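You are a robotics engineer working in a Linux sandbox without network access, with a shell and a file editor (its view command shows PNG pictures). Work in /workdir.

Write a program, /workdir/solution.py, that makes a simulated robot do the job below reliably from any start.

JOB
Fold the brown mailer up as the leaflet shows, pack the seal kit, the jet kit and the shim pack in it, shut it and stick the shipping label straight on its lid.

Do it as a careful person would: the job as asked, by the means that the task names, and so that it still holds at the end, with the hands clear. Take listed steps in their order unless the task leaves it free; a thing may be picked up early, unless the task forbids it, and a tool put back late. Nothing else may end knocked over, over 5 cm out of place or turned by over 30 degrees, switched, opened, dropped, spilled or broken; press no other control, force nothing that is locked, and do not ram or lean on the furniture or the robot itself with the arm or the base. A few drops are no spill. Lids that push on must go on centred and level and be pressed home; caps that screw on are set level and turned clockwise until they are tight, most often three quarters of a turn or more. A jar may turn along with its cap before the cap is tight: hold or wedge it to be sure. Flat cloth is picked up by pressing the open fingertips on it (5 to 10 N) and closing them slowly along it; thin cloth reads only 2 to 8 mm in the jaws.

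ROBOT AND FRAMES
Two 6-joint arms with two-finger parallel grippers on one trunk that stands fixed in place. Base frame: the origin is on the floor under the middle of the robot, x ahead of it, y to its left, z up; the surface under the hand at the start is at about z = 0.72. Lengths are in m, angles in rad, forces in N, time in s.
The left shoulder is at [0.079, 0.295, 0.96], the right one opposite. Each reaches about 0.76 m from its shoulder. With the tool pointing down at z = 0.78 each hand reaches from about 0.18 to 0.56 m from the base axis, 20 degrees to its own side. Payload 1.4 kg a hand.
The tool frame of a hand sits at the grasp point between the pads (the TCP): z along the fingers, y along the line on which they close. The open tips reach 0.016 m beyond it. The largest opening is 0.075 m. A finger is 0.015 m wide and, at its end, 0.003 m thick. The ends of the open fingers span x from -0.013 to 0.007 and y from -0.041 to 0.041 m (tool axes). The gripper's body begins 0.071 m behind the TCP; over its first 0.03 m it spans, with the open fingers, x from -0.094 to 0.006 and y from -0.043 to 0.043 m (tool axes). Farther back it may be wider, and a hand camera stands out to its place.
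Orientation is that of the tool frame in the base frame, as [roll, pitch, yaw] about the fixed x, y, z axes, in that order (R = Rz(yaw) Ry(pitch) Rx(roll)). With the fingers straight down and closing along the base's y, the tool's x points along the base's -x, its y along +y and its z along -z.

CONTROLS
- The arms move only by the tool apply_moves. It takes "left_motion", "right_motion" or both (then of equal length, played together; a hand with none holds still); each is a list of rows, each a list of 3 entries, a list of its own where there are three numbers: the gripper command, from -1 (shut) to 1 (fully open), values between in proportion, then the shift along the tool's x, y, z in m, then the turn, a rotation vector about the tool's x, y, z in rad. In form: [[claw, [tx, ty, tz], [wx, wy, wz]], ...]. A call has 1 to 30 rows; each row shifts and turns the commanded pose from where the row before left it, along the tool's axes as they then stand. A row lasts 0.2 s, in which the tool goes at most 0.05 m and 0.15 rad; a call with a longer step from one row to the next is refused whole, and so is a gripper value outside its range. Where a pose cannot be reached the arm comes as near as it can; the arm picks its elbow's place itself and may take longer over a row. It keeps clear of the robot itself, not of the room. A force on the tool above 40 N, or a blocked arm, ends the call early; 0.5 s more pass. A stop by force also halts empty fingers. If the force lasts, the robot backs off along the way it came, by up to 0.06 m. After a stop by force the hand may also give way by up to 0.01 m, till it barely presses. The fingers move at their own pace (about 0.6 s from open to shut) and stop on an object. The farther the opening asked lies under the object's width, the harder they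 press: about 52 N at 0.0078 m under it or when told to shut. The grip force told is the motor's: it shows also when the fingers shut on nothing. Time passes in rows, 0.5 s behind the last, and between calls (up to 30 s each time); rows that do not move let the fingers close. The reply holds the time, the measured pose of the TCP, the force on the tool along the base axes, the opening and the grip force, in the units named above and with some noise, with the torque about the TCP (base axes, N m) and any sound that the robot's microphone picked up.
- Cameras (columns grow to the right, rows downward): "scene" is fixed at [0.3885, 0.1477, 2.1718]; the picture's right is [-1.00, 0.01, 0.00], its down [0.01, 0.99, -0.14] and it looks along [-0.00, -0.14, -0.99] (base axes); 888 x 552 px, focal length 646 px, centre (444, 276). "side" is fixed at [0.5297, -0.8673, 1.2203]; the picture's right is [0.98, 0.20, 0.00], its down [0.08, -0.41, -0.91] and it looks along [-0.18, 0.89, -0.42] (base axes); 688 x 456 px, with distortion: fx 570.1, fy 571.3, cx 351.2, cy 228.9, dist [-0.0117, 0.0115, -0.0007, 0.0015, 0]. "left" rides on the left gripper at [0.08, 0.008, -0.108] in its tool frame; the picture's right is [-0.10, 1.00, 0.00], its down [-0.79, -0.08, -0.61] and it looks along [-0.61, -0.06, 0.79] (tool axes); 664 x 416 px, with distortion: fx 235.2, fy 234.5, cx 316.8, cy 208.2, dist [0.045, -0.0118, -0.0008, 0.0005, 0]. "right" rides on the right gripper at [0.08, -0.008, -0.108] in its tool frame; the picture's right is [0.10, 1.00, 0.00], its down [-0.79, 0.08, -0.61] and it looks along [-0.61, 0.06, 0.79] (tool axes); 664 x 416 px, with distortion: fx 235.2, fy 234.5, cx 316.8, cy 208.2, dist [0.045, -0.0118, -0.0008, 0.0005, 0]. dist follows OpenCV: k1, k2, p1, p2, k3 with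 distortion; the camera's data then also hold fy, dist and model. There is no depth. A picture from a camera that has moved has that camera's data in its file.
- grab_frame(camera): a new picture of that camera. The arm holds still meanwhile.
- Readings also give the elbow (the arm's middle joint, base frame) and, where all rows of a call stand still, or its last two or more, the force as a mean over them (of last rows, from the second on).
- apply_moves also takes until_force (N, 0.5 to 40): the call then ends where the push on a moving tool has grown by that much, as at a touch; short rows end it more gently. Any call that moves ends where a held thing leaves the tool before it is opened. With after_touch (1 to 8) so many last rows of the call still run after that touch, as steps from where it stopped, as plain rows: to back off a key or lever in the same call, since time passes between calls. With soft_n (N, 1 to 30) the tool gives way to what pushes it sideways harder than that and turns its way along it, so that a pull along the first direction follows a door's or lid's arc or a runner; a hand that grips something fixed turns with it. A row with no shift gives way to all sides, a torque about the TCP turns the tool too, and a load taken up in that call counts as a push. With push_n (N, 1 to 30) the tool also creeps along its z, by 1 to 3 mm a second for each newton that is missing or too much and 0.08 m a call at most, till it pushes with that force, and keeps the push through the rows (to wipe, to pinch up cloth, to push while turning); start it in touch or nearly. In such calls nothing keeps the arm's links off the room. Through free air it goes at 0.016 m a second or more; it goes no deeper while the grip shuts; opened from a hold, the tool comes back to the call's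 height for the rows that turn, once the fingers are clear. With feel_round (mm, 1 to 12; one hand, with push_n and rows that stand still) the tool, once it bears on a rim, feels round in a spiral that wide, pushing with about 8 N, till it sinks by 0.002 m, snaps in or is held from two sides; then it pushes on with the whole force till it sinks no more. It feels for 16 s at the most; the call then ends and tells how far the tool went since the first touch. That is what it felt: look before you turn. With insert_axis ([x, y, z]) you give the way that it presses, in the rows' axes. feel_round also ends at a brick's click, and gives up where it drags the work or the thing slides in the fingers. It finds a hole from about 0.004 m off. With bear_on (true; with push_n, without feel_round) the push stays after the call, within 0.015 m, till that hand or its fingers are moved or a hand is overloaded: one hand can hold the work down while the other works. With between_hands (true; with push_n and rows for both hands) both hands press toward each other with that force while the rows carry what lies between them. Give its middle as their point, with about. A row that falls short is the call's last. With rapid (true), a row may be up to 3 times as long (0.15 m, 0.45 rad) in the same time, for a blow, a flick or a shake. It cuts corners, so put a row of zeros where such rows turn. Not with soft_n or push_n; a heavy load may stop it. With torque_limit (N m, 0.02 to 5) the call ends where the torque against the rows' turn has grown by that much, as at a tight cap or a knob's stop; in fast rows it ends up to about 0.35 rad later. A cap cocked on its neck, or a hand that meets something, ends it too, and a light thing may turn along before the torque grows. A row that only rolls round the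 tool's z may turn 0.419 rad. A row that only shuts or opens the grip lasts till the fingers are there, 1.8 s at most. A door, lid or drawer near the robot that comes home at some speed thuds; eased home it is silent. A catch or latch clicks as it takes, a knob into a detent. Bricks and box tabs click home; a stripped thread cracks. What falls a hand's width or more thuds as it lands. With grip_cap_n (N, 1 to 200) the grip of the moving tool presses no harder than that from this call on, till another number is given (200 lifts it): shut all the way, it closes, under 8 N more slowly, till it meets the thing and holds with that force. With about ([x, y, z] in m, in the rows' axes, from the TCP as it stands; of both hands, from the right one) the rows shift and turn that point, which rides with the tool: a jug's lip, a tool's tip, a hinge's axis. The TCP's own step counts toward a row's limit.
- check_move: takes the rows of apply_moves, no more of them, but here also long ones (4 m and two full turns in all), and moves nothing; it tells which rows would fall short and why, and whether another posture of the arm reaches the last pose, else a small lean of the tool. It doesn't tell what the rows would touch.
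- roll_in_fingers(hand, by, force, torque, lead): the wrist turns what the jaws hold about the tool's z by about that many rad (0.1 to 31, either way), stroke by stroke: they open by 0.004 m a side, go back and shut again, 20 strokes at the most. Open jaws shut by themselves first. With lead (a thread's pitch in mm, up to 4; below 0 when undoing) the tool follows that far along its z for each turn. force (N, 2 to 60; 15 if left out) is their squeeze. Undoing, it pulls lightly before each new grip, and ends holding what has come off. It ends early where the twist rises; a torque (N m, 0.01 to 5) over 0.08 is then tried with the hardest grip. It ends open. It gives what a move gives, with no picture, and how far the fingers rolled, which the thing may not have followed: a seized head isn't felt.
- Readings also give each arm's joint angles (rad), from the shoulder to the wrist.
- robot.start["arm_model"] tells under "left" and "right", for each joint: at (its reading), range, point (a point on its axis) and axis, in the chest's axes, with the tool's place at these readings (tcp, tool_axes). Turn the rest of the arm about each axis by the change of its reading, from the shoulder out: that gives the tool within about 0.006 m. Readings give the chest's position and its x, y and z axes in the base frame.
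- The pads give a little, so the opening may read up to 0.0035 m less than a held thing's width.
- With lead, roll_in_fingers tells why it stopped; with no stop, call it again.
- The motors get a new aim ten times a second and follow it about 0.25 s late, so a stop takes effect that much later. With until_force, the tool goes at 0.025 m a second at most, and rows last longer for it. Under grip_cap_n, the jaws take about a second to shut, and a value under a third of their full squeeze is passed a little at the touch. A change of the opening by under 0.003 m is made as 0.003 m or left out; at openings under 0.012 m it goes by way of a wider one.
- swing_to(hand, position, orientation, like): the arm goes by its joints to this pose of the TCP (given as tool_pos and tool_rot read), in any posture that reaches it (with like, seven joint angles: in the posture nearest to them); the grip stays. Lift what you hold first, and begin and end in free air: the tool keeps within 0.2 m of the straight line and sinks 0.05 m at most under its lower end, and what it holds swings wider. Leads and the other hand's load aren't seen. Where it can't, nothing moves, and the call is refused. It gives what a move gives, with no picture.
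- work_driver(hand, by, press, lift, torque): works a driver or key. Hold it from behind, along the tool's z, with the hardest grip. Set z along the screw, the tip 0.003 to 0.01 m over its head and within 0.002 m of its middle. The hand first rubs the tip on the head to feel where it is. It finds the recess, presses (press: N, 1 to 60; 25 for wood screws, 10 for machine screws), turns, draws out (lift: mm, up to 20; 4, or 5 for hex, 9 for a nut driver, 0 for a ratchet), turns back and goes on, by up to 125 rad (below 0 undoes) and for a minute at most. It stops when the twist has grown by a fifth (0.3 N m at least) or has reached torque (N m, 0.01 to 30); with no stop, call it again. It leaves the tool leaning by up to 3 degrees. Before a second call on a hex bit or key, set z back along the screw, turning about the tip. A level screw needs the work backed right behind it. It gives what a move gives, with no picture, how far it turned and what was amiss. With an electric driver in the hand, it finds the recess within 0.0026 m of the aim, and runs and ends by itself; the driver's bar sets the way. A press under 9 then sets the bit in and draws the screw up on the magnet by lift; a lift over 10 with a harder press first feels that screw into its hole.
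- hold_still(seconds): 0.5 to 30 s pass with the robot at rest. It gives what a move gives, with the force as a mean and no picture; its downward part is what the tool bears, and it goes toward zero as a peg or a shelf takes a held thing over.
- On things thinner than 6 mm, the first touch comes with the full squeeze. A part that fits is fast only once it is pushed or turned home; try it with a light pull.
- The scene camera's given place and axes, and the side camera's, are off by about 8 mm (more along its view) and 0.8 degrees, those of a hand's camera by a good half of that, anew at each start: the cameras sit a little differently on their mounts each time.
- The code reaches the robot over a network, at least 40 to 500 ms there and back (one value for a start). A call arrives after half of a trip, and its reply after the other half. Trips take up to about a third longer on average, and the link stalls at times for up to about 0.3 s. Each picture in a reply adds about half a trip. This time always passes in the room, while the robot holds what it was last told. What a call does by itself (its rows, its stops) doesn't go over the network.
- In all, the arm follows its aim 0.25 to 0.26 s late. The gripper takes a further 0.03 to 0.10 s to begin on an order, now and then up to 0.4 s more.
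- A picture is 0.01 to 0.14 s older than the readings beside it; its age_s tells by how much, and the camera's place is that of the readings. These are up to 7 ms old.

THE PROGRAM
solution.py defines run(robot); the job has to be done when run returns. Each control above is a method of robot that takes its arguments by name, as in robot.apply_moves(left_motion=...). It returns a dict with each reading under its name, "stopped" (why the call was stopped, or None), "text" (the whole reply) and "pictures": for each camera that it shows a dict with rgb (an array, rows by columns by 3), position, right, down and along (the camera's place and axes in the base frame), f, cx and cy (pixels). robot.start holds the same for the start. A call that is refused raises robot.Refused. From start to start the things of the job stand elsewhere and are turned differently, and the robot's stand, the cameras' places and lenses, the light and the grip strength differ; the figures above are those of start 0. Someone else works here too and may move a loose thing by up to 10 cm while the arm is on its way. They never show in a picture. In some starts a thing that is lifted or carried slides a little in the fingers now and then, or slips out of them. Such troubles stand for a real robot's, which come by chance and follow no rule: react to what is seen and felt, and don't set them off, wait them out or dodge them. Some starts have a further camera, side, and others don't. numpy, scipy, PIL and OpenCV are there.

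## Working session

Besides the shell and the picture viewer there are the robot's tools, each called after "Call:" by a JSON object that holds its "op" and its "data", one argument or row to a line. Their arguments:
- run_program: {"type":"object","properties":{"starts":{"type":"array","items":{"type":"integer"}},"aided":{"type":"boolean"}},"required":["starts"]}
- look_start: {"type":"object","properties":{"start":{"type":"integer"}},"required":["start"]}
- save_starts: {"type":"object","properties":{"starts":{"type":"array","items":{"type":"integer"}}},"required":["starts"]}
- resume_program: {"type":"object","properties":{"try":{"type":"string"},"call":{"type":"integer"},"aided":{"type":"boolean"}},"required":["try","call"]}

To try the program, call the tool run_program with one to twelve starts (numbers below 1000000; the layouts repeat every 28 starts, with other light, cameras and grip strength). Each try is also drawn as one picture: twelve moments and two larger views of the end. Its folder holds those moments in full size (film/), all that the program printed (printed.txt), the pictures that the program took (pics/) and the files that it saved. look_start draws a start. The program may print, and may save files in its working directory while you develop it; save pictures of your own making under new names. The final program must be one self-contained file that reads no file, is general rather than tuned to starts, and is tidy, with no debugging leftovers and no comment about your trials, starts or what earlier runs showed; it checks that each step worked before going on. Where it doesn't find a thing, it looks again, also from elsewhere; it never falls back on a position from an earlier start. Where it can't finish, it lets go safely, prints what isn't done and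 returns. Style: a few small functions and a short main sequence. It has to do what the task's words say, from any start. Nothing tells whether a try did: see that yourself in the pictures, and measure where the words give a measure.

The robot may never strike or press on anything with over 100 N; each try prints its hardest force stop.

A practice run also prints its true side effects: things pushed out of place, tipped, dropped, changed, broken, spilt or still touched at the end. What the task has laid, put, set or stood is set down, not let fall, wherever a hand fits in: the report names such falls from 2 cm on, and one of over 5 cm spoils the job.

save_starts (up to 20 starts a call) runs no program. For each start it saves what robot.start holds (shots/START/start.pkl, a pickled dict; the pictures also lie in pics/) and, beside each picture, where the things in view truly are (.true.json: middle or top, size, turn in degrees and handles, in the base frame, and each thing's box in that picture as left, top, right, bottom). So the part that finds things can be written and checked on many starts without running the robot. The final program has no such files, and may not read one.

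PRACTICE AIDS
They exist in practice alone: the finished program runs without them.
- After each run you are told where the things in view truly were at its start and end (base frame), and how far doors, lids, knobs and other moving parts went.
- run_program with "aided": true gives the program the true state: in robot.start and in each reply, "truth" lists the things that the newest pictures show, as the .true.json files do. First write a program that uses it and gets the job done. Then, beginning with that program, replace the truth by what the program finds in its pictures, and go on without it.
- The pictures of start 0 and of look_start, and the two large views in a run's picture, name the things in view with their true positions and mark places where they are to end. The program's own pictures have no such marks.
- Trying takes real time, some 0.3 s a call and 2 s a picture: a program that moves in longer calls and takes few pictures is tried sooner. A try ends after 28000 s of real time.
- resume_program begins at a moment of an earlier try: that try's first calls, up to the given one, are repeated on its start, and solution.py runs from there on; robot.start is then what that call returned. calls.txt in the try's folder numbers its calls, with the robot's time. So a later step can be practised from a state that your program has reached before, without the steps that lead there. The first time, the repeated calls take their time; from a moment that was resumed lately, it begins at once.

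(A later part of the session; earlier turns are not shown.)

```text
truly, parts that move: brown mailer right outer wall turns from 90 (shut) to 0 (open) degrees: 0 at the start, -1.4 to 1.5 on the way, 0 at the end; brown mailer right wall top turns from 90 (shut) to 0 (open) degrees: 0 at the start, -0.1 to 5.7 on the way, 0.4 at the end; brown mailer right front ear turns from 90 (shut) to 0 (open) degrees: -0 at the start, -78.9 to 166.1 on the way, 72.6 at the end; brown mailer right back ear turns from 90 (shut) to 0 (open) degrees: 0 at the start, 0 to 172 on the way, 89.2 at the end; brown mailer right inner wall turns from 90 (shut) to 0 (open) degrees: 0 at the start, 0 to 61.9 on the way, 26 at the end; brown mailer left lid wing turns from 90 (shut) to 0 (open) degrees: 0 at the start, -1.2 to 0.1 on the way, -1.2 at the end; brown mailer front wall turns from 90 (shut) to 0 (open) degrees: 0 at the start, 0 to 161.4 on the way, 92.2 at the end; brown mailer back wall turns from 90 (shut) to 0 (open) degrees: -0 at the start, -0 to 92.2 on the way, 90.6 at the end
FAILED step 9 the left side does not lock 350 737

start 13: the program ran to its end; ended at 917 s after 418 calls; force stops 0; side effects: post board was pushed out of place; picture: runs/083_start13/film.png
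truly, at the start (base frame, m): brown mailer middle [0.332, 0.057, 0.721], turned -73.0 degrees; seal kit middle [0.541, 0.374, 0.74], turned 94.0 degrees; brown mailer inside top [0.336, 0.058, 0.723], turned -73.0 degrees; jet kit middle [0.381, 0.364, 0.74], turned 94.0 degrees; shim pack middle [0.461, 0.369, 0.74], turned 94.0 degrees; shipping label middle [0.431, -0.324, 0.795], turned -87.0 degrees; brown mailer front wall middle [0.239, 0.029, 0.721], turned to 0.0 degrees (shut 90.0, open 0.0); brown mailer right front ear middle [0.277, -0.093, 0.721], turned to -0.0 degrees (shut 90.0, open 0.0); brown mailer right outer wall middle [0.372, -0.076, 0.721], turned to 0.0 degrees (shut 90.0, open 0.0); brown mailer left inner wall middle [0.27, 0.264, 0.721], turned to 0.0 degrees (shut 90.0, open 0.0); parts order board middle [0.46, 0.379, 0.734], turned 4.0 degrees; brown mailer right wall top middle [0.383, -0.114, 0.721], turned to 0.0 degrees (shut 90.0, open 0.0); brown mailer left wall top middle [0.281, 0.227, 0.721], turned to 0.0 degrees (shut 90.0, open 0.0); brown mailer left front ear middle [0.203, 0.152, 0.721], turned to -0.0 degrees (shut 90.0, open 0.0); brown mailer back wall middle [0.425, 0.085, 0.721], turned to -0.0 degrees (shut 90.0, open 0.0); brown mailer left back ear middle [0.387, 0.206, 0.721], turned to 0.0 degrees (shut 90.0, open 0.0)
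truly, at the end (base frame, m): brown mailer middle [0.48, 0.004, 0.721], turned -69.0 degrees; seal kit middle [0.493, -0.047, 0.731], turned 21.0 degrees; brown mailer inside top [0.484, 0.006, 0.723], turned -69.0 degrees; jet kit middle [0.445, 0.063, 0.731], turned 22.0 degrees; shim pack middle [0.465, 0.008, 0.731], turned 21.0 degrees; shipping label middle [0.431, -0.324, 0.795], turned -87.0 degrees; label feeder middle [0.469, -0.322, 0.757], turned -87.0 degrees; brown mailer left lid wing middle [0.442, 0.089, 0.805], turned to 89.1 degrees (shut 90.0, open 0.0); brown mailer left wall top middle [0.443, 0.097, 0.793], turned to 88.8 degrees (shut 90.0, open 0.0); brown mailer right lid wing middle [0.51, -0.083, 0.805], turned to 89.0 degrees (shut 90.0, open 0.0); brown mailer right wall top middle [0.516, -0.089, 0.793], turned to 87.5 degrees (shut 90.0, open 0.0); brown mailer right front ear middle [0.485, -0.101, 0.755], turned to 89.6 degrees (shut 90.0, open 0.0); brown mailer tuck flap middle [0.416, -0.021, 0.851], turned to 51.6 degrees (shut 90.0, open 0.0); brown mailer left back ear middle [0.474, 0.11, 0.755], turned to 89.6 degrees (shut 90.0, open 0.0); brown mailer left outer wall middle [0.442, 0.101, 0.757], turned to 89.6 degrees (shut 90.0, open 0.0); brown mailer left inner wall middle [0.445, 0.094, 0.758], turned to 90.6 degrees (shut 90.0, open 0.0)
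truly, parts that move: brown mailer front wall turns from 90 (shut) to 0 (open) degrees: 0 at the start, 0 to 161.9 on the way, 90.6 at the end; brown mailer right front ear turns from 90 (shut) to 0 (open) degrees: -0 at the start, -78.9 to 165.7 on the way, 89.6 at the end; brown mailer right outer wall turns from 90 (shut) to 0 (open) degrees: 0 at the start, -1.9 to 90.4 on the way, 89.6 at the end; brown mailer left inner wall turns from 90 (shut) to 0 (open) degrees: 0 at the start, 0 to 111.9 on the way, 90.6 at the end; brown mailer right wall top turns from 90 (shut) to 0 (open) degrees: 0 at the start, -0.2 to 88.9 on the way, 87.5 at the end; brown mailer left wall top turns from 90 (shut) to 0 (open) degrees: 0 at the start, -0.3 to 94.9 on the way, 88.8 at the end; brown mailer left front ear turns from 90 (shut) to 0 (open) degrees: -0 at the start, -78.9 to 166.7 on the way, 89.6 at the end; brown mailer back wall turns from 90 (shut) to 0 (open) degrees: -0 at the start, -0 to 92.2 on the way, 90.7 at the end
FAILED step 15 the lid does not stay shut 414 908

start 18: the program ran to its end; ended at 678 s after 270 calls; force stops 0; side effects: post board was pushed out of place; picture: runs/083_start18/film.png
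truly, at the start (base frame, m): brown mailer middle [0.414, -0.129, 0.721], turned -58.0 degrees; seal kit middle [0.602, 0.241, 0.74], turned 95.0 degrees; brown mailer inside top [0.418, -0.127, 0.723], turned -58.0 degrees; jet kit middle [0.442, 0.226, 0.74], turned 95.0 degrees; shim pack middle [0.522, 0.234, 0.74], turned 95.0 degrees; shipping label middle [0.57, -0.438, 0.795], turned -74.0 degrees; brown mailer left inner wall middle [0.301, 0.055, 0.721], turned to 0.0 degrees (shut 90.0, open 0.0); brown mailer left wall top middle [0.321, 0.022, 0.721], turned to 0.0 degrees (shut 90.0, open 0.0); brown mailer left outer wall middle [0.341, -0.011, 0.721], turned to 0.0 degrees (shut 90.0, open 0.0); brown mailer left back ear middle [0.429, 0.03, 0.721], turned to 0.0 degrees (shut 90.0, open 0.0); brown mailer left front ear middle [0.266, -0.071, 0.721], turned to -0.0 degrees (shut 90.0, open 0.0); brown mailer left lid wing middle [0.516, 0.073, 0.721], turned to 0.0 degrees (shut 90.0, open 0.0); brown mailer back wall middle [0.497, -0.078, 0.721], turned to -0.0 degrees (shut 90.0, open 0.0); parts order board middle [0.521, 0.243, 0.734], turned 5.0 degrees; brown mailer front wall middle [0.332, -0.18, 0.721], turned to 0.0 degrees (shut 90.0, open 0.0); brown mailer lid middle [0.578, -0.028, 0.721], turned to -0.0 degrees (shut 90.0, open 0.0)
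truly, at the end (base frame, m): brown mailer middle [0.391, -0.041, 0.722], turned -89.0 degrees; seal kit middle [0.563, 0.311, 0.74], turned 79.0 degrees; brown mailer inside top [0.395, -0.041, 0.723], turned -89.0 degrees; jet kit middle [0.406, 0.342, 0.74], turned 79.0 degrees; shim pack middle [0.485, 0.326, 0.74], turned 79.0 degrees; shipping label middle [0.57, -0.438, 0.795], turned -74.0 degrees; brown mailer left wall top middle [0.389, 0.108, 0.78], turned to 37.8 degrees (shut 90.0, open 0.0); brown mailer left inner wall middle [0.389, 0.075, 0.796], turned to 70.3 degrees (shut 90.0, open 0.0); brown mailer right inner wall middle [0.393, -0.253, 0.737], turned to 24.7 degrees (shut 90.0, open 0.0); brown mailer right wall top middle [0.393, -0.218, 0.722], turned to 0.7 degrees (shut 90.0, open 0.0); brown mailer left outer wall middle [0.389, 0.085, 0.749], turned to 50.5 degrees (shut 90.0, open 0.0); brown mailer right front ear middle [0.357, -0.141, 0.757], turned to 89.7 degrees (shut 90.0, open 0.0); brown mailer right back ear middle [0.46, -0.14, 0.765], turned to 90.2 degrees (shut 90.0, open 0.0); brown mailer left front ear middle [0.354, 0.059, 0.757], turned to 89.4 degrees (shut 90.0, open 0.0); brown mailer left back ear middle [0.458, 0.061, 0.765], turned to 88.4 degrees (shut 90.0, open 0.0); brown mailer left lid wing middle [0.549, 0.08, 0.808], turned to 0.0 degrees (shut 90.0, open 0.0)
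truly, parts that move: brown mailer left inner wall turns from 90 (shut) to 0 (open) degrees: 0 at the start, 0 to 128.4 on the way, 70.3 at the end; brown mailer left wall top turns from 90 (shut) to 0 (open) degrees: 0 at the start, -0.2 to 71.8 on the way, 37.8 at the end; brown mailer left outer wall turns from 90 (shut) to 0 (open) degrees: 0 at the start, -0.5 to 90.4 on the way, 50.5 at the end; brown mailer left back ear turns from 90 (shut) to 0 (open) degrees: 0 at the start, 0 to 172 on the way, 88.4 at the end; brown mailer left front ear turns from 90 (shut) to 0 (open) degrees: -0 at the start, -78.9 to 165.8 on the way, 89.4 at the end; brown mailer left lid wing turns from 90 (shut) to 0 (open) degrees: 0 at the start, 0 to 0.1 on the way, 0 at the end; brown mailer back wall turns from 90 (shut) to 0 (open) degrees: -0 at the start, -0 to 92.2 on the way, 83.9 at the end; brown mailer front wall turns from 90 (shut) to 0 (open) degrees: 0 at the start, 0 to 161.6 on the way, 87.2 at the end
FAILED step 9 the left side has sprung open 266 666

start 23: the program ran to its end; ended at 952 s after 458 calls; force stops 0; side effects: post board was pushed out of place; picture: runs/083_start23/film.png
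truly, at the start (base frame, m): brown mailer middle [0.308, -0.122, 0.721], turned -122.0 degrees; seal kit middle [0.404, 0.297, 0.74], turned -140.0 degrees; brown mailer inside top [0.312, -0.124, 0.723], turned -122.0 degrees; jet kit middle [0.508, 0.175, 0.74], turned -140.0 degrees; shim pack middle [0.456, 0.236, 0.74], turned -140.0 degrees; shipping label middle [0.407, -0.502, 0.795], turned -70.0 degrees; brown mailer front wall middle [0.226, -0.071, 0.721], turned to 0.0 degrees (shut 90.0, open 0.0); brown mailer back wall middle [0.391, -0.173, 0.721], turned to -0.0 degrees (shut 90.0, open 0.0); brown mailer right outer wall middle [0.235, -0.241, 0.721], turned to 0.0 degrees (shut 90.0, open 0.0); brown mailer right front ear middle [0.16, -0.181, 0.721], turned to -0.0 degrees (shut 90.0, open 0.0); brown mailer right back ear middle [0.322, -0.281, 0.721], turned to 0.0 degrees (shut 90.0, open 0.0); brown mailer left outer wall middle [0.381, -0.004, 0.721], turned to 0.0 degrees (shut 90.0, open 0.0); brown mailer right wall top middle [0.215, -0.274, 0.721], turned to 0.0 degrees (shut 90.0, open 0.0); brown mailer left front ear middle [0.294, 0.037, 0.721], turned to -0.0 degrees (shut 90.0, open 0.0); brown mailer left back ear middle [0.457, -0.064, 0.721], turned to 0.0 degrees (shut 90.0, open 0.0); brown mailer left wall top middle [0.402, 0.029, 0.721], turned to 0.0 degrees (shut 90.0, open 0.0)
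truly, at the end (base frame, m): brown mailer middle [0.469, -0.015, 0.721], turned -76.0 degrees; seal kit middle [0.48, -0.071, 0.731], turned -165.0 degrees; brown mailer inside top [0.473, -0.014, 0.723], turned -76.0 degrees; jet kit middle [0.452, 0.043, 0.731], turned -167.0 degrees; shim pack middle [0.462, -0.014, 0.731], turned -166.0 degrees; shipping label middle [0.407, -0.502, 0.795], turned -70.0 degrees; brown mailer left lid wing middle [0.442, 0.073, 0.804], turned to 90.0 degrees (shut 90.0, open 0.0); brown mailer left wall top middle [0.445, 0.082, 0.793], turned to 89.1 degrees (shut 90.0, open 0.0); brown mailer right lid wing middle [0.487, -0.105, 0.804], turned to 90.6 degrees (shut 90.0, open 0.0); parts order board middle [0.457, 0.342, 0.734], turned 172.0 degrees; brown mailer right wall top middle [0.494, -0.113, 0.793], turned to 85.4 degrees (shut 90.0, open 0.0); brown mailer right front ear middle [0.462, -0.121, 0.755], turned to 89.6 degrees (shut 90.0, open 0.0); brown mailer left outer wall middle [0.444, 0.085, 0.757], turned to 89.6 degrees (shut 90.0, open 0.0); brown mailer left back ear middle [0.477, 0.09, 0.755], turned to 89.6 degrees (shut 90.0, open 0.0); brown mailer left inner wall middle [0.446, 0.078, 0.758], turned to 90.4 degrees (shut 90.0, open 0.0); brown mailer right outer wall middle [0.495, -0.116, 0.757], turned to 89.6 degrees (shut 90.0, open 0.0)
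truly, parts that move: brown mailer front wall turns from 90 (shut) to 0 (open) degrees: 0 at the start, 0 to 161.7 on the way, 91.1 at the end; brown mailer back wall turns from 90 (shut) to 0 (open) degrees: -0 at the start, -0 to 92.2 on the way, 91.1 at the end; brown mailer right outer wall turns from 90 (shut) to 0 (open) degrees: 0 at the start, -1.7 to 90.4 on the way, 89.6 at the end; brown mailer right front ear turns from 90 (shut) to 0 (open) degrees: -0 at the start, -78.9 to 165.4 on the way, 89.6 at the end; brown mailer right back ear turns from 90 (shut) to 0 (open) degrees: 0 at the start, 0 to 172 on the way, 89.6 at the end; brown mailer left outer wall turns from 90 (shut) to 0 (open) degrees: 0 at the start, -0.5 to 90.4 on the way, 89.6 at the end; brown mailer right wall top turns from 90 (shut) to 0 (open) degrees: 0 at the start, -0.2 to 86.2 on the way, 85.4 at the end; brown mailer left front ear turns from 90 (shut) to 0 (open) degrees: -0 at the start, -78.9 to 165.8 on the way, 89.6 at the end
FAILED step 15 the lid does not stay shut 454 943

start 24: the program ran to its end; ended at 936 s after 429 calls; force stops 0; side effects: post board was pushed out of place; picture: runs/083_start24/film.png
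truly, at the start (base frame, m): brown mailer middle [0.377, -0.019, 0.721], turned -99.0 degrees; seal kit middle [0.435, 0.419, 0.74], turned -98.0 degrees; brown mailer inside top [0.381, -0.02, 0.723], turned -99.0 degrees; jet kit middle [0.593, 0.397, 0.74], turned -98.0 degrees; shim pack middle [0.514, 0.408, 0.74], turned -98.0 degrees; shipping label middle [0.529, -0.328, 0.795], turned -68.0 degrees; label feeder middle [0.564, -0.314, 0.757], turned -68.0 degrees; brown mailer right inner wall middle [0.344, -0.233, 0.721], turned to 0.0 degrees (shut 90.0, open 0.0); brown mailer right wall top middle [0.35, -0.195, 0.721], turned to 0.0 degrees (shut 90.0, open 0.0); brown mailer right outer wall middle [0.356, -0.157, 0.721], turned to 0.0 degrees (shut 90.0, open 0.0); brown mailer right back ear middle [0.452, -0.16, 0.721], turned to 0.0 degrees (shut 90.0, open 0.0); brown mailer right lid wing middle [0.55, -0.166, 0.721], turned to 0.0 degrees (shut 90.0, open 0.0); brown mailer right front ear middle [0.263, -0.131, 0.721], turned to -0.0 degrees (shut 90.0, open 0.0); parts order board middle [0.512, 0.398, 0.734], turned 172.0 degrees; brown mailer left inner wall middle [0.41, 0.194, 0.721], turned to 0.0 degrees (shut 90.0, open 0.0)
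truly, at the end (base frame, m): brown mailer middle [0.503, 0.007, 0.721], turned -66.0 degrees; seal kit middle [0.525, -0.055, 0.731], turned -155.0 degrees; brown mailer inside top [0.507, 0.008, 0.723], turned -66.0 degrees; jet kit middle [0.474, 0.065, 0.731], turned -156.0 degrees; shim pack middle [0.493, 0.01, 0.731], turned -155.0 degrees; shipping label middle [0.529, -0.328, 0.795], turned -68.0 degrees; label feeder middle [0.564, -0.314, 0.757], turned -68.0 degrees; brown mailer left wall top middle [0.462, 0.098, 0.793], turned to 75.3 degrees (shut 90.0, open 0.0); brown mailer left lid wing middle [0.461, 0.089, 0.804], turned to 90.0 degrees (shut 90.0, open 0.0); brown mailer right lid wing middle [0.537, -0.079, 0.804], turned to 89.4 degrees (shut 90.0, open 0.0); brown mailer tuck flap middle [0.438, -0.023, 0.857], turned to 37.5 degrees (shut 90.0, open 0.0); brown mailer right wall top middle [0.545, -0.084, 0.792], turned to 90.6 degrees (shut 90.0, open 0.0); brown mailer left back ear middle [0.492, 0.112, 0.755], turned to 89.6 degrees (shut 90.0, open 0.0); brown mailer left outer wall middle [0.46, 0.101, 0.757], turned to 89.8 degrees (shut 90.0, open 0.0); brown mailer left inner wall middle [0.463, 0.095, 0.759], turned to 103.9 degrees (shut 90.0, open 0.0); brown mailer right front ear middle [0.514, -0.098, 0.755], turned to 89.6 degrees (shut 90.0, open 0.0)
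truly, parts that move: brown mailer right inner wall turns from 90 (shut) to 0 (open) degrees: 0 at the start, 0 to 132.9 on the way, 88.8 at the end; brown mailer right wall top turns from 90 (shut) to 0 (open) degrees: 0 at the start, -0.2 to 93.2 on the way, 90.6 at the end; brown mailer right outer wall turns from 90 (shut) to 0 (open) degrees: 0 at the start, -2.6 to 90.4 on the way, 89.6 at the end; brown mailer right back ear turns from 90 (shut) to 0 (open) degrees: 0 at the start, 0 to 172 on the way, 89.6 at the end; brown mailer right lid wing turns from 90 (shut) to 0 (open) degrees: 0 at the start, 0 to 152.1 on the way, 89.4 at the end; brown mailer right front ear turns from 90 (shut) to 0 (open) degrees: -0 at the start, -78.9 to 166.7 on the way, 89.6 at the end; brown mailer left inner wall turns from 90 (shut) to 0 (open) degrees: 0 at the start, 0 to 127.3 on the way, 103.9 at the end; brown mailer left wall top turns from 90 (shut) to 0 (open) degrees: 0 at the start, -0.1 to 83 on the way, 75.3 at the end
FAILED step 15 the lid does not stay shut 425 926

start 25: the program ran to its end; ended at 608 s after 281 calls; force stops 0; side effects: post board was pushed out of place; picture: runs/083_start25/film.png
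truly, at the start (base frame, m): brown mailer middle [0.3, 0.018, 0.721], turned -87.0 degrees; seal kit middle [0.405, 0.431, 0.74], turned -115.0 degrees; brown mailer inside top [0.304, 0.018, 0.723], turned -87.0 degrees; jet kit middle [0.551, 0.365, 0.74], turned -115.0 degrees; shim pack middle [0.478, 0.398, 0.74], turned -115.0 degrees; shipping label middle [0.469, -0.25, 0.795], turned -76.0 degrees; brown mailer front wall middle [0.203, 0.013, 0.721], turned to 0.0 degrees (shut 90.0, open 0.0); brown mailer back wall middle [0.397, 0.023, 0.721], turned to -0.0 degrees (shut 90.0, open 0.0); brown mailer right outer wall middle [0.307, -0.121, 0.721], turned to 0.0 degrees (shut 90.0, open 0.0); brown mailer right front ear middle [0.211, -0.114, 0.721], turned to -0.0 degrees (shut 90.0, open 0.0); brown mailer left outer wall middle [0.292, 0.157, 0.721], turned to 0.0 degrees (shut 90.0, open 0.0); brown mailer left front ear middle [0.197, 0.141, 0.721], turned to -0.0 degrees (shut 90.0, open 0.0); brown mailer right wall top middle [0.309, -0.159, 0.721], turned to 0.0 degrees (shut 90.0, open 0.0); brown mailer right back ear middle [0.402, -0.104, 0.721], turned to 0.0 degrees (shut 90.0, open 0.0); brown mailer left back ear middle [0.389, 0.151, 0.721], turned to 0.0 degrees (shut 90.0, open 0.0); brown mailer left wall top middle [0.29, 0.196, 0.721], turned to 0.0 degrees (shut 90.0, open 0.0)
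truly, at the end (base frame, m): brown mailer middle [0.409, 0.008, 0.721], turned -89.0 degrees; seal kit middle [0.405, 0.525, 0.74], turned -116.0 degrees; brown mailer inside top [0.413, 0.008, 0.723], turned -89.0 degrees; jet kit middle [0.548, 0.455, 0.74], turned -116.0 degrees; shim pack middle [0.477, 0.49, 0.74], turned -116.0 degrees; shipping label middle [0.469, -0.25, 0.795], turned -76.0 degrees; brown mailer left lid wing middle [0.476, 0.128, 0.853], turned to 0.0 degrees (shut 90.0, open 0.0); brown mailer right lid wing middle [0.481, -0.109, 0.853], turned to 0.1 degrees (shut 90.0, open 0.0); brown mailer right wall top middle [0.413, -0.14, 0.781], turned to 38.7 degrees (shut 90.0, open 0.0); label feeder middle [0.506, -0.241, 0.757], turned -76.0 degrees; brown mailer right inner wall middle [0.412, -0.106, 0.794], turned to 73.5 degrees (shut 90.0, open 0.0); brown mailer left wall top middle [0.407, 0.108, 0.793], turned to 90.2 degrees (shut 90.0, open 0.0); brown mailer left outer wall middle [0.407, 0.111, 0.757], turned to 89.6 degrees (shut 90.0, open 0.0); brown mailer right outer wall middle [0.412, -0.118, 0.749], turned to 51.4 degrees (shut 90.0, open 0.0); brown mailer left inner wall middle [0.407, 0.104, 0.758], turned to 89.2 degrees (shut 90.0, open 0.0); brown mailer left front ear middle [0.372, 0.107, 0.756], turned to 89.5 degrees (shut 90.0, open 0.0)
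truly, parts that move: brown mailer front wall turns from 90 (shut) to 0 (open) degrees: 0 at the start, 0 to 161.7 on the way, 88.9 at the end; brown mailer back wall turns from 90 (shut) to 0 (open) degrees: -0 at the start, -0 to 92.2 on the way, 86.2 at the end; brown mailer right outer wall turns from 90 (shut) to 0 (open) degrees: 0 at the start, -2.1 to 90.4 on the way, 51.4 at the end; brown mailer right front ear turns from 90 (shut) to 0 (open) degrees: -0 at the start, -78.9 to 166.9 on the way, 89.2 at the end; brown mailer left outer wall turns from 90 (shut) to 0 (open) degrees: 0 at the start, -0.6 to 90.4 on the way, 89.6 at the end; brown mailer left front ear turns from 90 (shut) to 0 (open) degrees: -0 at the start, -78.9 to 165.9 on the way, 89.5 at the end; brown mailer right wall top turns from 90 (shut) to 0 (open) degrees: 0 at the start, -0.4 to 71.3 on the way, 38.7 at the end; brown mailer right back ear turns from 90 (shut) to 0 (open) degrees: 0 at the start, 0 to 172 on the way, 88.8 at the end
FAILED step 10 the right side has sprung open 277 599

start 19: the program ran to its end; ended at 977 s after 455 calls; force stops 0; side effects: post board was pushed out of place; picture: runs/083_start19/film.png
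truly, at the start (base frame, m): brown mailer middle [0.245, -0.17, 0.721], turned -88.0 degrees; seal kit middle [0.55, 0.237, 0.74], turned 67.0 degrees; brown mailer inside top [0.249, -0.17, 0.723], turned -88.0 degrees; jet kit middle [0.403, 0.3, 0.74], turned 67.0 degrees; shim pack middle [0.476, 0.268, 0.74], turned 67.0 degrees; shipping label middle [0.47, -0.406, 0.795], turned -66.0 degrees; brown mailer back wall middle [0.342, -0.166, 0.721], turned to -0.0 degrees (shut 90.0, open 0.0); brown mailer left back ear middle [0.335, -0.039, 0.721], turned to 0.0 degrees (shut 90.0, open 0.0); brown mailer lid middle [0.437, -0.162, 0.721], turned to -0.0 degrees (shut 90.0, open 0.0); brown mailer left outer wall middle [0.239, -0.031, 0.721], turned to 0.0 degrees (shut 90.0, open 0.0); brown mailer right back ear middle [0.345, -0.294, 0.721], turned to 0.0 degrees (shut 90.0, open 0.0); brown mailer front wall middle [0.148, -0.174, 0.721], turned to 0.0 degrees (shut 90.0, open 0.0); brown mailer right outer wall middle [0.25, -0.309, 0.721], turned to 0.0 degrees (shut 90.0, open 0.0); brown mailer left lid wing middle [0.433, -0.044, 0.721], turned to 0.0 degrees (shut 90.0, open 0.0); brown mailer left wall top middle [0.238, 0.008, 0.721], turned to 0.0 degrees (shut 90.0, open 0.0); brown mailer right lid wing middle [0.442, -0.281, 0.721], turned to 0.0 degrees (shut 90.0, open 0.0)
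truly, at the end (base frame, m): brown mailer middle [0.483, 0.005, 0.721], turned -69.0 degrees; seal kit middle [0.496, -0.053, 0.731], turned 21.0 degrees; brown mailer inside top [0.487, 0.006, 0.723], turned -69.0 degrees; jet kit middle [0.455, 0.061, 0.731], turned 19.0 degrees; shim pack middle [0.476, 0.006, 0.731], turned 22.0 degrees; shipping label middle [0.47, -0.406, 0.795], turned -66.0 degrees; brown mailer left lid wing middle [0.446, 0.089, 0.804], turned to 90.4 degrees (shut 90.0, open 0.0); brown mailer left wall top middle [0.447, 0.098, 0.793], turned to 86.7 degrees (shut 90.0, open 0.0); label feeder middle [0.505, -0.391, 0.757], turned -66.0 degrees; brown mailer right lid wing middle [0.512, -0.083, 0.804], turned to 89.3 degrees (shut 90.0, open 0.0); parts order board middle [0.476, 0.376, 0.734], turned -24.0 degrees; brown mailer right wall top middle [0.519, -0.089, 0.793], turned to 90.0 degrees (shut 90.0, open 0.0); brown mailer left back ear middle [0.478, 0.11, 0.755], turned to 89.6 degrees (shut 90.0, open 0.0); brown mailer left outer wall middle [0.446, 0.101, 0.757], turned to 89.6 degrees (shut 90.0, open 0.0); brown mailer left inner wall middle [0.449, 0.095, 0.758], turned to 92.7 degrees (shut 90.0, open 0.0); brown mailer tuck flap middle [0.417, -0.021, 0.856], turned to 39.7 degrees (shut 90.0, open 0.0)
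truly, parts that move: brown mailer back wall turns from 90 (shut) to 0 (open) degrees: -0 at the start, -0.1 to 92.2 on the way, 91.1 at the end; brown mailer left back ear turns from 90 (shut) to 0 (open) degrees: 0 at the start, 0 to 172 on the way, 89.6 at the end; brown mailer lid turns from 90 (shut) to 0 (open) degrees: -0 at the start, -1.3 to 87.5 on the way, 55.1 at the end; brown mailer left outer wall turns from 90 (shut) to 0 (open) degrees: 0 at the start, -0.3 to 90.4 on the way, 89.6 at the end; brown mailer right back ear turns from 90 (shut) to 0 (open) degrees: 0 at the start, 0 to 172 on the way, 89.6 at the end; brown mailer front wall turns from 90 (shut) to 0 (open) degrees: 0 at the start, 0 to 161.7 on the way, 91.1 at the end; brown mailer right outer wall turns from 90 (shut) to 0 (open) degrees: 0 at the start, -1.8 to 90.4 on the way, 89.6 at the end; brown mailer left lid wing turns from 90 (shut) to 0 (open) degrees: 0 at the start, 0 to 153 on the way, 90.4 at the end
FAILED step 15 the lid does not stay shut 451 968
```

```bash
cd /workdir; cat dev/lat; dev/lat 083 | cut -c1-420
```

```text
#!/usr/bin/env python
"""latch sequences of a run: dev/lat 081"""
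import sys,re,glob
for f in sorted(glob.glob(f'/workdir/runs/{sys.argv[1]}*/log.txt')):
    T={}; out=[]; cur=None
    for l in open(f):
        for k,v in re.findall(r' (\w+)=(-?\d+)',l): T[k]=v
        if l.startswith('===='): cur=None
        m=re.search(r'(roll_side|latch_side):\d+ ([LR]) (-?\d+),(-?\d+),(-?\d+) e\S+ F(-?\d+),(-?\d+),(-?\d+) w(\d+)',l)
        if 'latch_side' in l:
            if cur is None: cur=[f.split('/')[-2][4:].replace('start','')+' '+last[0],last[1]]; out.append(cur)
            if '!!' in l: cur.append('CLICK'*l.count('click') or 'STOP')
        if m:
            s=m[2].lower(); t=f"{m[8]}N,w{m[9]},{T.get(s+'wt')}/{T.get(s+'iw')}"
            if m[1]=='roll_side': last=(m[2]+f" B{T.get('B')} F{T.get('F')}",t); cur=None
            else: cur.append(t)
    for c in out: print(*c)
0 L B84 F88 2N,w9,58/122 15N,w13,56/122 26N,w10,59/122 23N,w14,64/113 30N,w10,66/113 26N,w13,69/108 27N,w9,69/112 26N,w17,72/101 26N,w9,68/112 28N,w17,72/100 29N,w9,68/112 26N,w14,70/108 28N,w9,68/112 27N,w14,70/108 27N,w9,68/112 28N,w14,70/107 26N,w9,68/112 27N,w17,72/100 -1N,w30,41/71
10 L B86 F87 0N,w2,-1/38 5N,w14,-1/38 19N,w3,-1/38 12N,w14,-1/38 17N,w2,-1/38 15N,w13,-1/38 20N,w2,-1/38 17N,w14,-1/38 21N,w2,-1/38 17N,w14,-1/38 22N,w2,-1/38 19N,w15,-1/38 21N,w2,-1/38 20N,w15,-1/38 21N,w2,-1/38 20N,w14,-1/38 20N,w2,-1/38 19N,w14,-1/38 -4N,w30,-1/38
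10 L B87 F92 -1N,w2,-1/39 10N,w14,-1/39 15N,w3,-1/39 16N,w14,-1/39 18N,w2,-1/39 18N,w13,-1/39 22N,w2,-1/39 19N,w13,-1/39 22N,w2,-1/39 18N,w14,-1/39 23N,w2,-1/39 21N,w14,-1/39 23N,w2,-1/39 21N,w14,-1/39 21N,w2,-1/39 20N,w13,-1/39 21N,w2,-1/39 20N,w14,-1/39 -1N,w30,-1/39
10 L B90 F92 1N,w2,-1/39 8N,w14,-1/39 17N,w3,-1/39 16N,w14,-1/39 20N,w3,-1/39 17N,w13,-1/39 20N,w3,-1/39 20N,w14,-1/39 26N,w2,-1/39 19N,w14,-1/39 24N,w2,-1/39 22N,w13,-1/39 25N,w2,-1/39 22N,w13,-1/39 23N,w3,-1/39 21N,w14,-1/39 24N,w2,-1/39 22N,w13,-1/39 -2N,w30,-1/39
13 L B84 F87 6N,w10,68/112 17N,w14,68/109 29N,w10,72/109 CLICKCLICK 27N,w14,95/85 -2N,w30,95/85
13 R B86 F87 4N,w10,59/120 14N,w14,70/107 26N,w9,72/107 CLICKCLICK 23N,w14,89/92 -2N,w30,89/92
18 L B83 F88 5N,w10,58/121 14N,w14,60/117 28N,w10,62/117 25N,w14,69/108 27N,w10,69/112 28N,w14,69/107 27N,w10,69/111 26N,w14,69/107 30N,w10,72/108 30N,w14,70/108 27N,w9,71/108 28N,w14,70/108 32N,w9,70/108 31N,w14,70/108 27N,w9,70/111 26N,w14,70/109 28N,w9,70/110 28N,w14,70/110 -2N,w30,40/74
19 L B85 F88 4N,w10,59/121 14N,w14,69/108 25N,w10,69/111 26N,w14,69/109 29N,w10,69/111 27N,w14,69/109 28N,w10,69/111 30N,w14,69/108 29N,w9,69/112 30N,w17,72/100 29N,w9,69/111 29N,w14,69/109 30N,w9,67/113 30N,w17,72/101 30N,w9,69/111 30N,w14,69/109 28N,w9,72/109 CLICKCLICK 28N,w14,94/87 -1N,w30,92/87
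19 R B86 F88 3N,w9,57/121 11N,w14,65/112 17N,w9,69/112 21N,w13,69/107 22N,w9,69/111 22N,w14,69/109 23N,w9,69/111 24N,w14,69/109 24N,w9,69/112 25N,w17,72/100 25N,w9,68/112 26N,w16,72/100 25N,w9,69/111 26N,w13,69/109 28N,w9,69/112 25N,w13,69/109 25N,w9,72/109 CLICKCLICK 26N,w13,92/87 -1N,w29,90/89
2 L B84 F88 2N,w9,58/122 12N,w12,67/112 27N,w9,71/109 25N,w14,70/109 26N,w9,72/109 25N,w14,70/109 25N,w9,70/111 25N,w14,70/109 28N,w9,72/109 CLICKCLICK 26N,w14,90/90 -2N,w30,90/90
2 R B86 F88 7N,w10,58/121 15N,w14,64/112 26N,w10,68/112 28N,w13,70/107 27N,w9,70/111 27N,w14,70/109 27N,w9,70/111 27N,w14,70/109 28N,w9,69/111 27N,w14,69/109 30N,w9,69/111 28N,w14,70/107 30N,w9,70/111 29N,w14,70/109 29N,w9,68/112 30N,w14,70/107 28N,w9,70/111 30N,w14,70/109 -1N,w30,41/71
23 L B86 F87 4N,w10,59/120 15N,w12,62/117 26N,w11,62/117 26N,w14,70/109 28N,w10,70/111 28N,w14,70/111 28N,w10,68/112 27N,w14,70/108 30N,w10,71/108 29N,w14,70/109 29N,w10,71/109 29N,w14,70/109 28N,w9,73/107 CLICKCLICK 26N,w14,93/86 -2N,w30,93/86
23 R B89 F87 4N,w10,59/120 15N,w14,70/108 29N,w10,73/108 CLICKCLICK 25N,w14,86/94 -2N,w30,86/94
24 L B84 F88 4N,w10,58/122 18N,w13,56/122 26N,w10,59/120 29N,w13,69/109 28N,w10,73/107 CLICKCLICK 27N,w14,83/97 -1N,w30,83/97
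24 R B88 F88 3N,w10,58/122 13N,w14,67/111 24N,w9,70/111 25N,w14,70/109 26N,w9,70/111 26N,w14,70/109 28N,w9,72/109 CLICKCLICK 26N,w14,93/87 -2N,w30,91/89
25 L B84 F88 4N,w10,70/110 18N,w14,70/110 27N,w9,72/108 CLICKCLICK 23N,w14,94/86 -4N,w30,94/86
25 R B86 F88 4N,w9,57/122 12N,w14,59/116 22N,w9,69/111 23N,w14,69/109 25N,w9,69/111 25N,w14,69/109 25N,w9,69/111 26N,w14,69/106 25N,w9,69/110 26N,w14,69/109 24N,w9,69/111 27N,w14,69/109 28N,w9,69/111 26N,w16,71/102 26N,w9,69/111 27N,w15,71/103 27N,w9,69/111 27N,w14,69/109 -2N,w30,39/74
4 L B83 F88 4N,w11,58/121 17N,w14,61/116 28N,w11,64/116 27N,w14,70/109 28N,w10,70/111 28N,w18,72/100 34N,w10,69/111 30N,w14,69/109 33N,w10,69/111 31N,w14,69/109 31N,w9,69/112 33N,w15,70/107 34N,w9,67/113 33N,w17,72/100 32N,w10,70/110 32N,w15,70/109 33N,w9,68/112 32N,w15,70/107 -3N,w30,41/71
5 L B84 F88 2N,w10,57/123 13N,w14,53/123 25N,w10,59/121 26N,w14,61/116 28N,w10,64/116 26N,w14,70/108 30N,w9,70/112 28N,w14,70/107 32N,w9,68/112 30N,w16,71/103 28N,w9,73/107 28N,w14,70/109 31N,w9,73/107 CLICKCLICK 29N,w14,93/87 -2N,w30,93/87
5 R B88 F88 4N,w9,57/122 14N,w14,57/117 27N,w9,65/115 28N,w13,69/108 28N,w9,69/111 27N,w14,69/107 28N,w9,69/111 27N,w14,69/109 30N,w9,69/111 29N,w14,69/109 29N,w9,69/112 30N,w16,71/102 30N,w9,73/108 CLICKCLICK 28N,w14,93/87 -2N,w30,91/87
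7 L B83 F88 5N,w9,60/119 14N,w14,69/108 26N,w10,69/110 24N,w14,69/107 25N,w9,69/112 26N,w14,69/107 27N,w9,68/112 27N,w15,70/104 28N,w9,70/109 28N,w15,70/105 28N,w9,68/112 30N,w16,72/102 25N,w9,72/109 25N,w14,70/106 24N,w9,68/112 25N,w14,68/108 27N,w9,68/112 27N,w16,72/102 -1N,w30,40/69
```

```bash
cd /workdir; dev/lat 081 | cut -c1-260; dev/lg 083_start0 9 10 | grep -E "roll_side|latch|LOOK" | cut -c1-170 | head -16; sed -n 92,135p src/b_arm.py
```

```text
13 L B84 F88 8N,w10,69/111 16N,w14,69/109 26N,w11,72/109 CLICKCLICK 25N,w14,84/95 -2N,w30,84/95
13 R B86 F88 2N,w9,57/122 16N,w14,69/108 24N,w9,69/110 22N,w14,69/110 27N,w9,71/110 25N,w14,70/110 27N,w9,71/110 CLICKCLICK 26N,w14,88/92 -1N,w30,88/92
18 L B84 F87 6N,w10,58/121 15N,w12,58/121 24N,w11,62/118 22N,w14,63/115 27N,w11,65/115 25N,w14,69/109 29N,w10,69/111 28N,w14,69/109 31N,w11,69/111 29N,w14,69/111 34N,w11,69/111 CLICKCLICK 31N,w14,92/88 -2N,w30,92/86
18 R B86 F87 9N,w10,58/121 21N,w15,69/108 29N,w11,69/110 27N,w14,69/110 31N,w11,69/110 28N,w14,69/110 35N,w10,69/110 33N,w14,69/110 36N,w10,69/110 35N,w14,69/110 STOP
18 R B86 F87 2N,w3,49/100 8N,w14,49/98 16N,w3,40/70 14N,w14,40/70 22N,w3,40/70 18N,w14,40/70 24N,w3,40/70 23N,w14,40/70 25N,w3,40/70 25N,w14,40/70 26N,w3,40/70 26N,w14,40/70 -2N,w30,40/70
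2 L B83 F88 4N,w10,62/117 13N,w13,69/109 22N,w10,72/109 CLICKCLICK 19N,w15,81/98 -1N,w30,81/98
2 R B86 F88 5N,w10,62/118 14N,w14,69/108 22N,w9,69/110 22N,w14,69/110 26N,w9,71/110 25N,w14,70/110 27N,w9,72/108 CLICKCLICK 26N,w14,93/87 -1N,w30,93/87
23 L B85 F88 4N,w10,62/116 14N,w14,67/110 20N,w10,71/110 18N,w14,71/110 25N,w10,71/110 25N,w14,71/109 28N,w10,71/109 28N,w14,71/109 32N,w11,69/109 CLICKCLICK 28N,w14,87/93 -2N,w30,87/92
23 R B85 F88 5N,w10,58/122 17N,w14,63/113 23N,w10,68/113 23N,w16,71/102 28N,w14,69/107 27N,w16,69/107 31N,w10,69/110 31N,w14,69/110 36N,w11,69/110 CLICKCLICK 30N,w14,92/88 -2N,w30,92/88
24 L B84 F86 4N,w10,63/116 18N,w14,68/109 24N,w10,70/109 22N,w14,70/109 27N,w10,70/109 CLICKCLICK 25N,w14,84/96 -1N,w30,84/96
24 R B86 F88 4N,w10,67/113 13N,w14,70/107 19N,w9,70/110 20N,w14,70/110 25N,w9,71/110 CLICKCLICK 22N,w14,84/95 -3N,w30,84/95
25 L B84 F88 4N,w9,59/121 14N,w14,68/110 23N,w10,72/108 CLICKCLICK 20N,w14,80/99 -2N,w30,80/99
25 R B86 F88 2N,w9,57/122 11N,w14,68/110 21N,w9,70/110 21N,w14,70/110 26N,w9,73/107 CLICKCLICK 24N,w14,84/97 1N,w30,82/97
4 L B84 F88 7N,w12,56/123 13N,w14,56/121 24N,w12,59/121 23N,w14,65/114 28N,w13,65/114 CLICKCLICK 26N,w14,85/96 -2N,w30,85/96
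4 R B86 F88 3N,w9,68/113 14N,w15,69/108 24N,w9,71/108 CLICKCLICK 20N,w14,85/95 -2N,w30,85/95
5 L B83 F88 4N,w9,57/123 14N,w14,58/118 26N,w10,60/118 22N,w12,67/113 29N,w10,67/113 27N,w14,69/108 30N,w11,69/110 31N,w14,69/110 36N,w12,69/110 34N,w14,69/110 STOP
5 L B88 F88 2N,w3,40/73 9N,w14,40/73 18N,w3,40/73 18N,w14,40/73 22N,w3,40/73 20N,w14,40/73 25N,w3,40/73 23N,w14,40/73 26N,w3,40/73 24N,w14,40/73 28N,w3,40/73 26N,w14,40/73 -3N,w30,40/73
8 L B84 F89 2N,w9,58/121 14N,w14,65/112 21N,w9,71/109 19N,w14,71/109 24N,w9,73/108 CLICKCLICK 22N,w14,88/92 -2N,w30,88/92
8 R B86 F89 5N,w10,61/118 14N,w14,70/107 22N,w9,72/107 CLICKCLICK 21N,w14,81/99 -2N,w30,79/100
   LOOK#23 pic84 394,19/-91.3 moved 1,-2/-0.2 err -13,6/0.7 B 83>82(82)
246 566s roll_side:1208 L -195,-15,37 e9,-0,7 F1,-3,1 w0 R 95,24,42 e-2,-2,-0 F2,-1,4 w2 M6,12,2/0 B=84 liw=46 lwt=8 low=7
247 570s roll_side:1217 L -114,3,97 e10,-5,1 F-1,-1,0 w30 R 93,24,43 e-4,-2,-0 F2,-1,3 w2 M5,11,2/1 liw=36 rbe=91 lwt=6 low=84
248 571s roll_side:1217 L -104,0,78 e-1,-8,-4 F-2,-0,4 w60 R 93,23,43 e-5,-2,0 F2,1,5 w2 M5,10,1/1 liw=62 lbe=92 lwt=29 low=90
249 572s roll_side:1217 L -93,1,50 e-2,-7,-5 F1,-2,5 w66 R 86,21,41 e-11,-3,1 F-1,2,3 w2 M-2,8,1/2 liw=89 lwt=35 low=82 lfe=94
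250 574s roll_side:1217 L -110,-0,24 e-18,-8,-8 F0,-0,2 w50 R 92,20,40 e-5,-3,-1 F-1,-1,5 w2 M-2,9,2/1 liw=120 rbe=89 lbe=90 rfe=89 lwt=41 low=90 lfe=90
251 575s roll_side:1217 L -103,6,22 e-5,-2,0 F-2,-1,2 w19 R 93,21,40 e-4,-3,-1 F-0,-0,5 w2 M-3,12,2/-1 liw=126 rfe=88 lwt=44
252 578s roll_side:1219 L -100,16,20 e2,-6,0 F-2,-3,2 w9 M5,18,2/-3 liw=122 lwt=58
253 580s latch_side:1227 L -99,18,18 e3,-4,3 F-1,-3,15 w13 M5,19,1/-3 rbe=87 lwt=56
254 583s latch_side:1232 L -99,15,15 e3,-7,-0 F-3,-2,26 w10 M5,19,1/-3 lwt=59
255 585s latch_side:1233 L -100,16,15 e2,-6,-0 F1,-2,23 w14 M5,19,1/-3 liw=113 lwt=64
256 588s latch_side:1232 L -100,13,12 e2,-9,-3 F-3,-4,30 w10 M6,19,1/-3 lwt=66
257 590s latch_side:1233 L -99,14,13 e3,-8,-3 F-1,-2,26 w13 M6,19,1/-3 liw=108 lbe=91 lwt=69 lfe=91
258 594s latch_side:1232 L -99,15,13 e3,-7,-2 F-2,-5,27 w9 M7,19,1/-3 liw=112
259 596s latch_side:1233 L -97,13,11 e5,-9,-4 F-2,-2,26 w17 M6,19,1/-3 liw=101 lwt=72
260 600s latch_side:1232 L -98,12,10 e4,-10,-5 F-2,-1,26 w9 M8,19,1/-3 liw=112 lwt=68
                break
            q = np.clip(q + change * min(1, .3 / np.abs(change).max()), *self.range.T)
        return q if np.linalg.norm(miss) < give / 2500 and np.linalg.norm(twist) < np.radians(give) else None

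    def loaded(self, q, force, contact):
        """The command that makes the soft joints, standing at q, push with this force at that point of the tool."""
        p, R, points, axes = self.chain(q + self.offset)
        return q + np.cross(axes, p + R @ (contact + TIP * Z) - points) @ force / STIFFNESS

    def plan(self, ways):
        """Rows of (posture, command, gap, force, contact, number of the waypoint) that lead through these waypoints."""
        q, told, force, contact, plan = self.q, self.told, self.force, self.contact, []
        tip, R = self.tip(q)
        for number, way in enumerate(ways):
            twist = turn_vector(R.T @ way.R)
            n = int(np.ceil(max(way.rows, np.linalg.norm(way.tip - tip) / way.pace, np.linalg.norm(twist) / .13,
                                np.linalg.norm((way.force - force) * [1, 1, .4]) / 4)))
            for share in np.arange(1, n + 1) / n:
                q = self.solve(tip + (way.tip - tip) * share, R @ turn(twist * share), q, way.give if share == 1 else FREE)
                if q is None:
                    raise Upset(f'the {self.name} hand cannot reach')
                load = force + (way.force - force) * share, contact + (way.contact - contact) * share
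                command = self.loaded(q, *load)
                shift, spin = self.step(told, command)
                m = int(max(np.linalg.norm(shift) / .046, np.linalg.norm(spin) / .14)) + 1
                plan += [(q, told + (command - told) * j / m, way.gap, *load, number) for j in range(1, m + 1)]
                told = command
            tip, R, force, contact = way.tip, way.R, way.force, way.contact
        return plan

    def step(self, q0, q1):
        (p0, R0), (p1, R1) = self.chain(q0)[:2], self.chain(q1)[:2]
        return R0.T @ (p1 - p0), turn_vector(R0.T @ R1)

    def rows(self, plan):
        """The plan as rows for apply_moves; from here on the arm counts as told so."""
        rows = []
        for row in plan:
            shift, spin = self.step(self.told, row[1])
            self.q, self.told, self.gap, self.force, self.contact, _ = row
            rows.append([float(2 * self.gap / OPEN - 1), shift.tolist(), spin.tolist()])
        return rows
```

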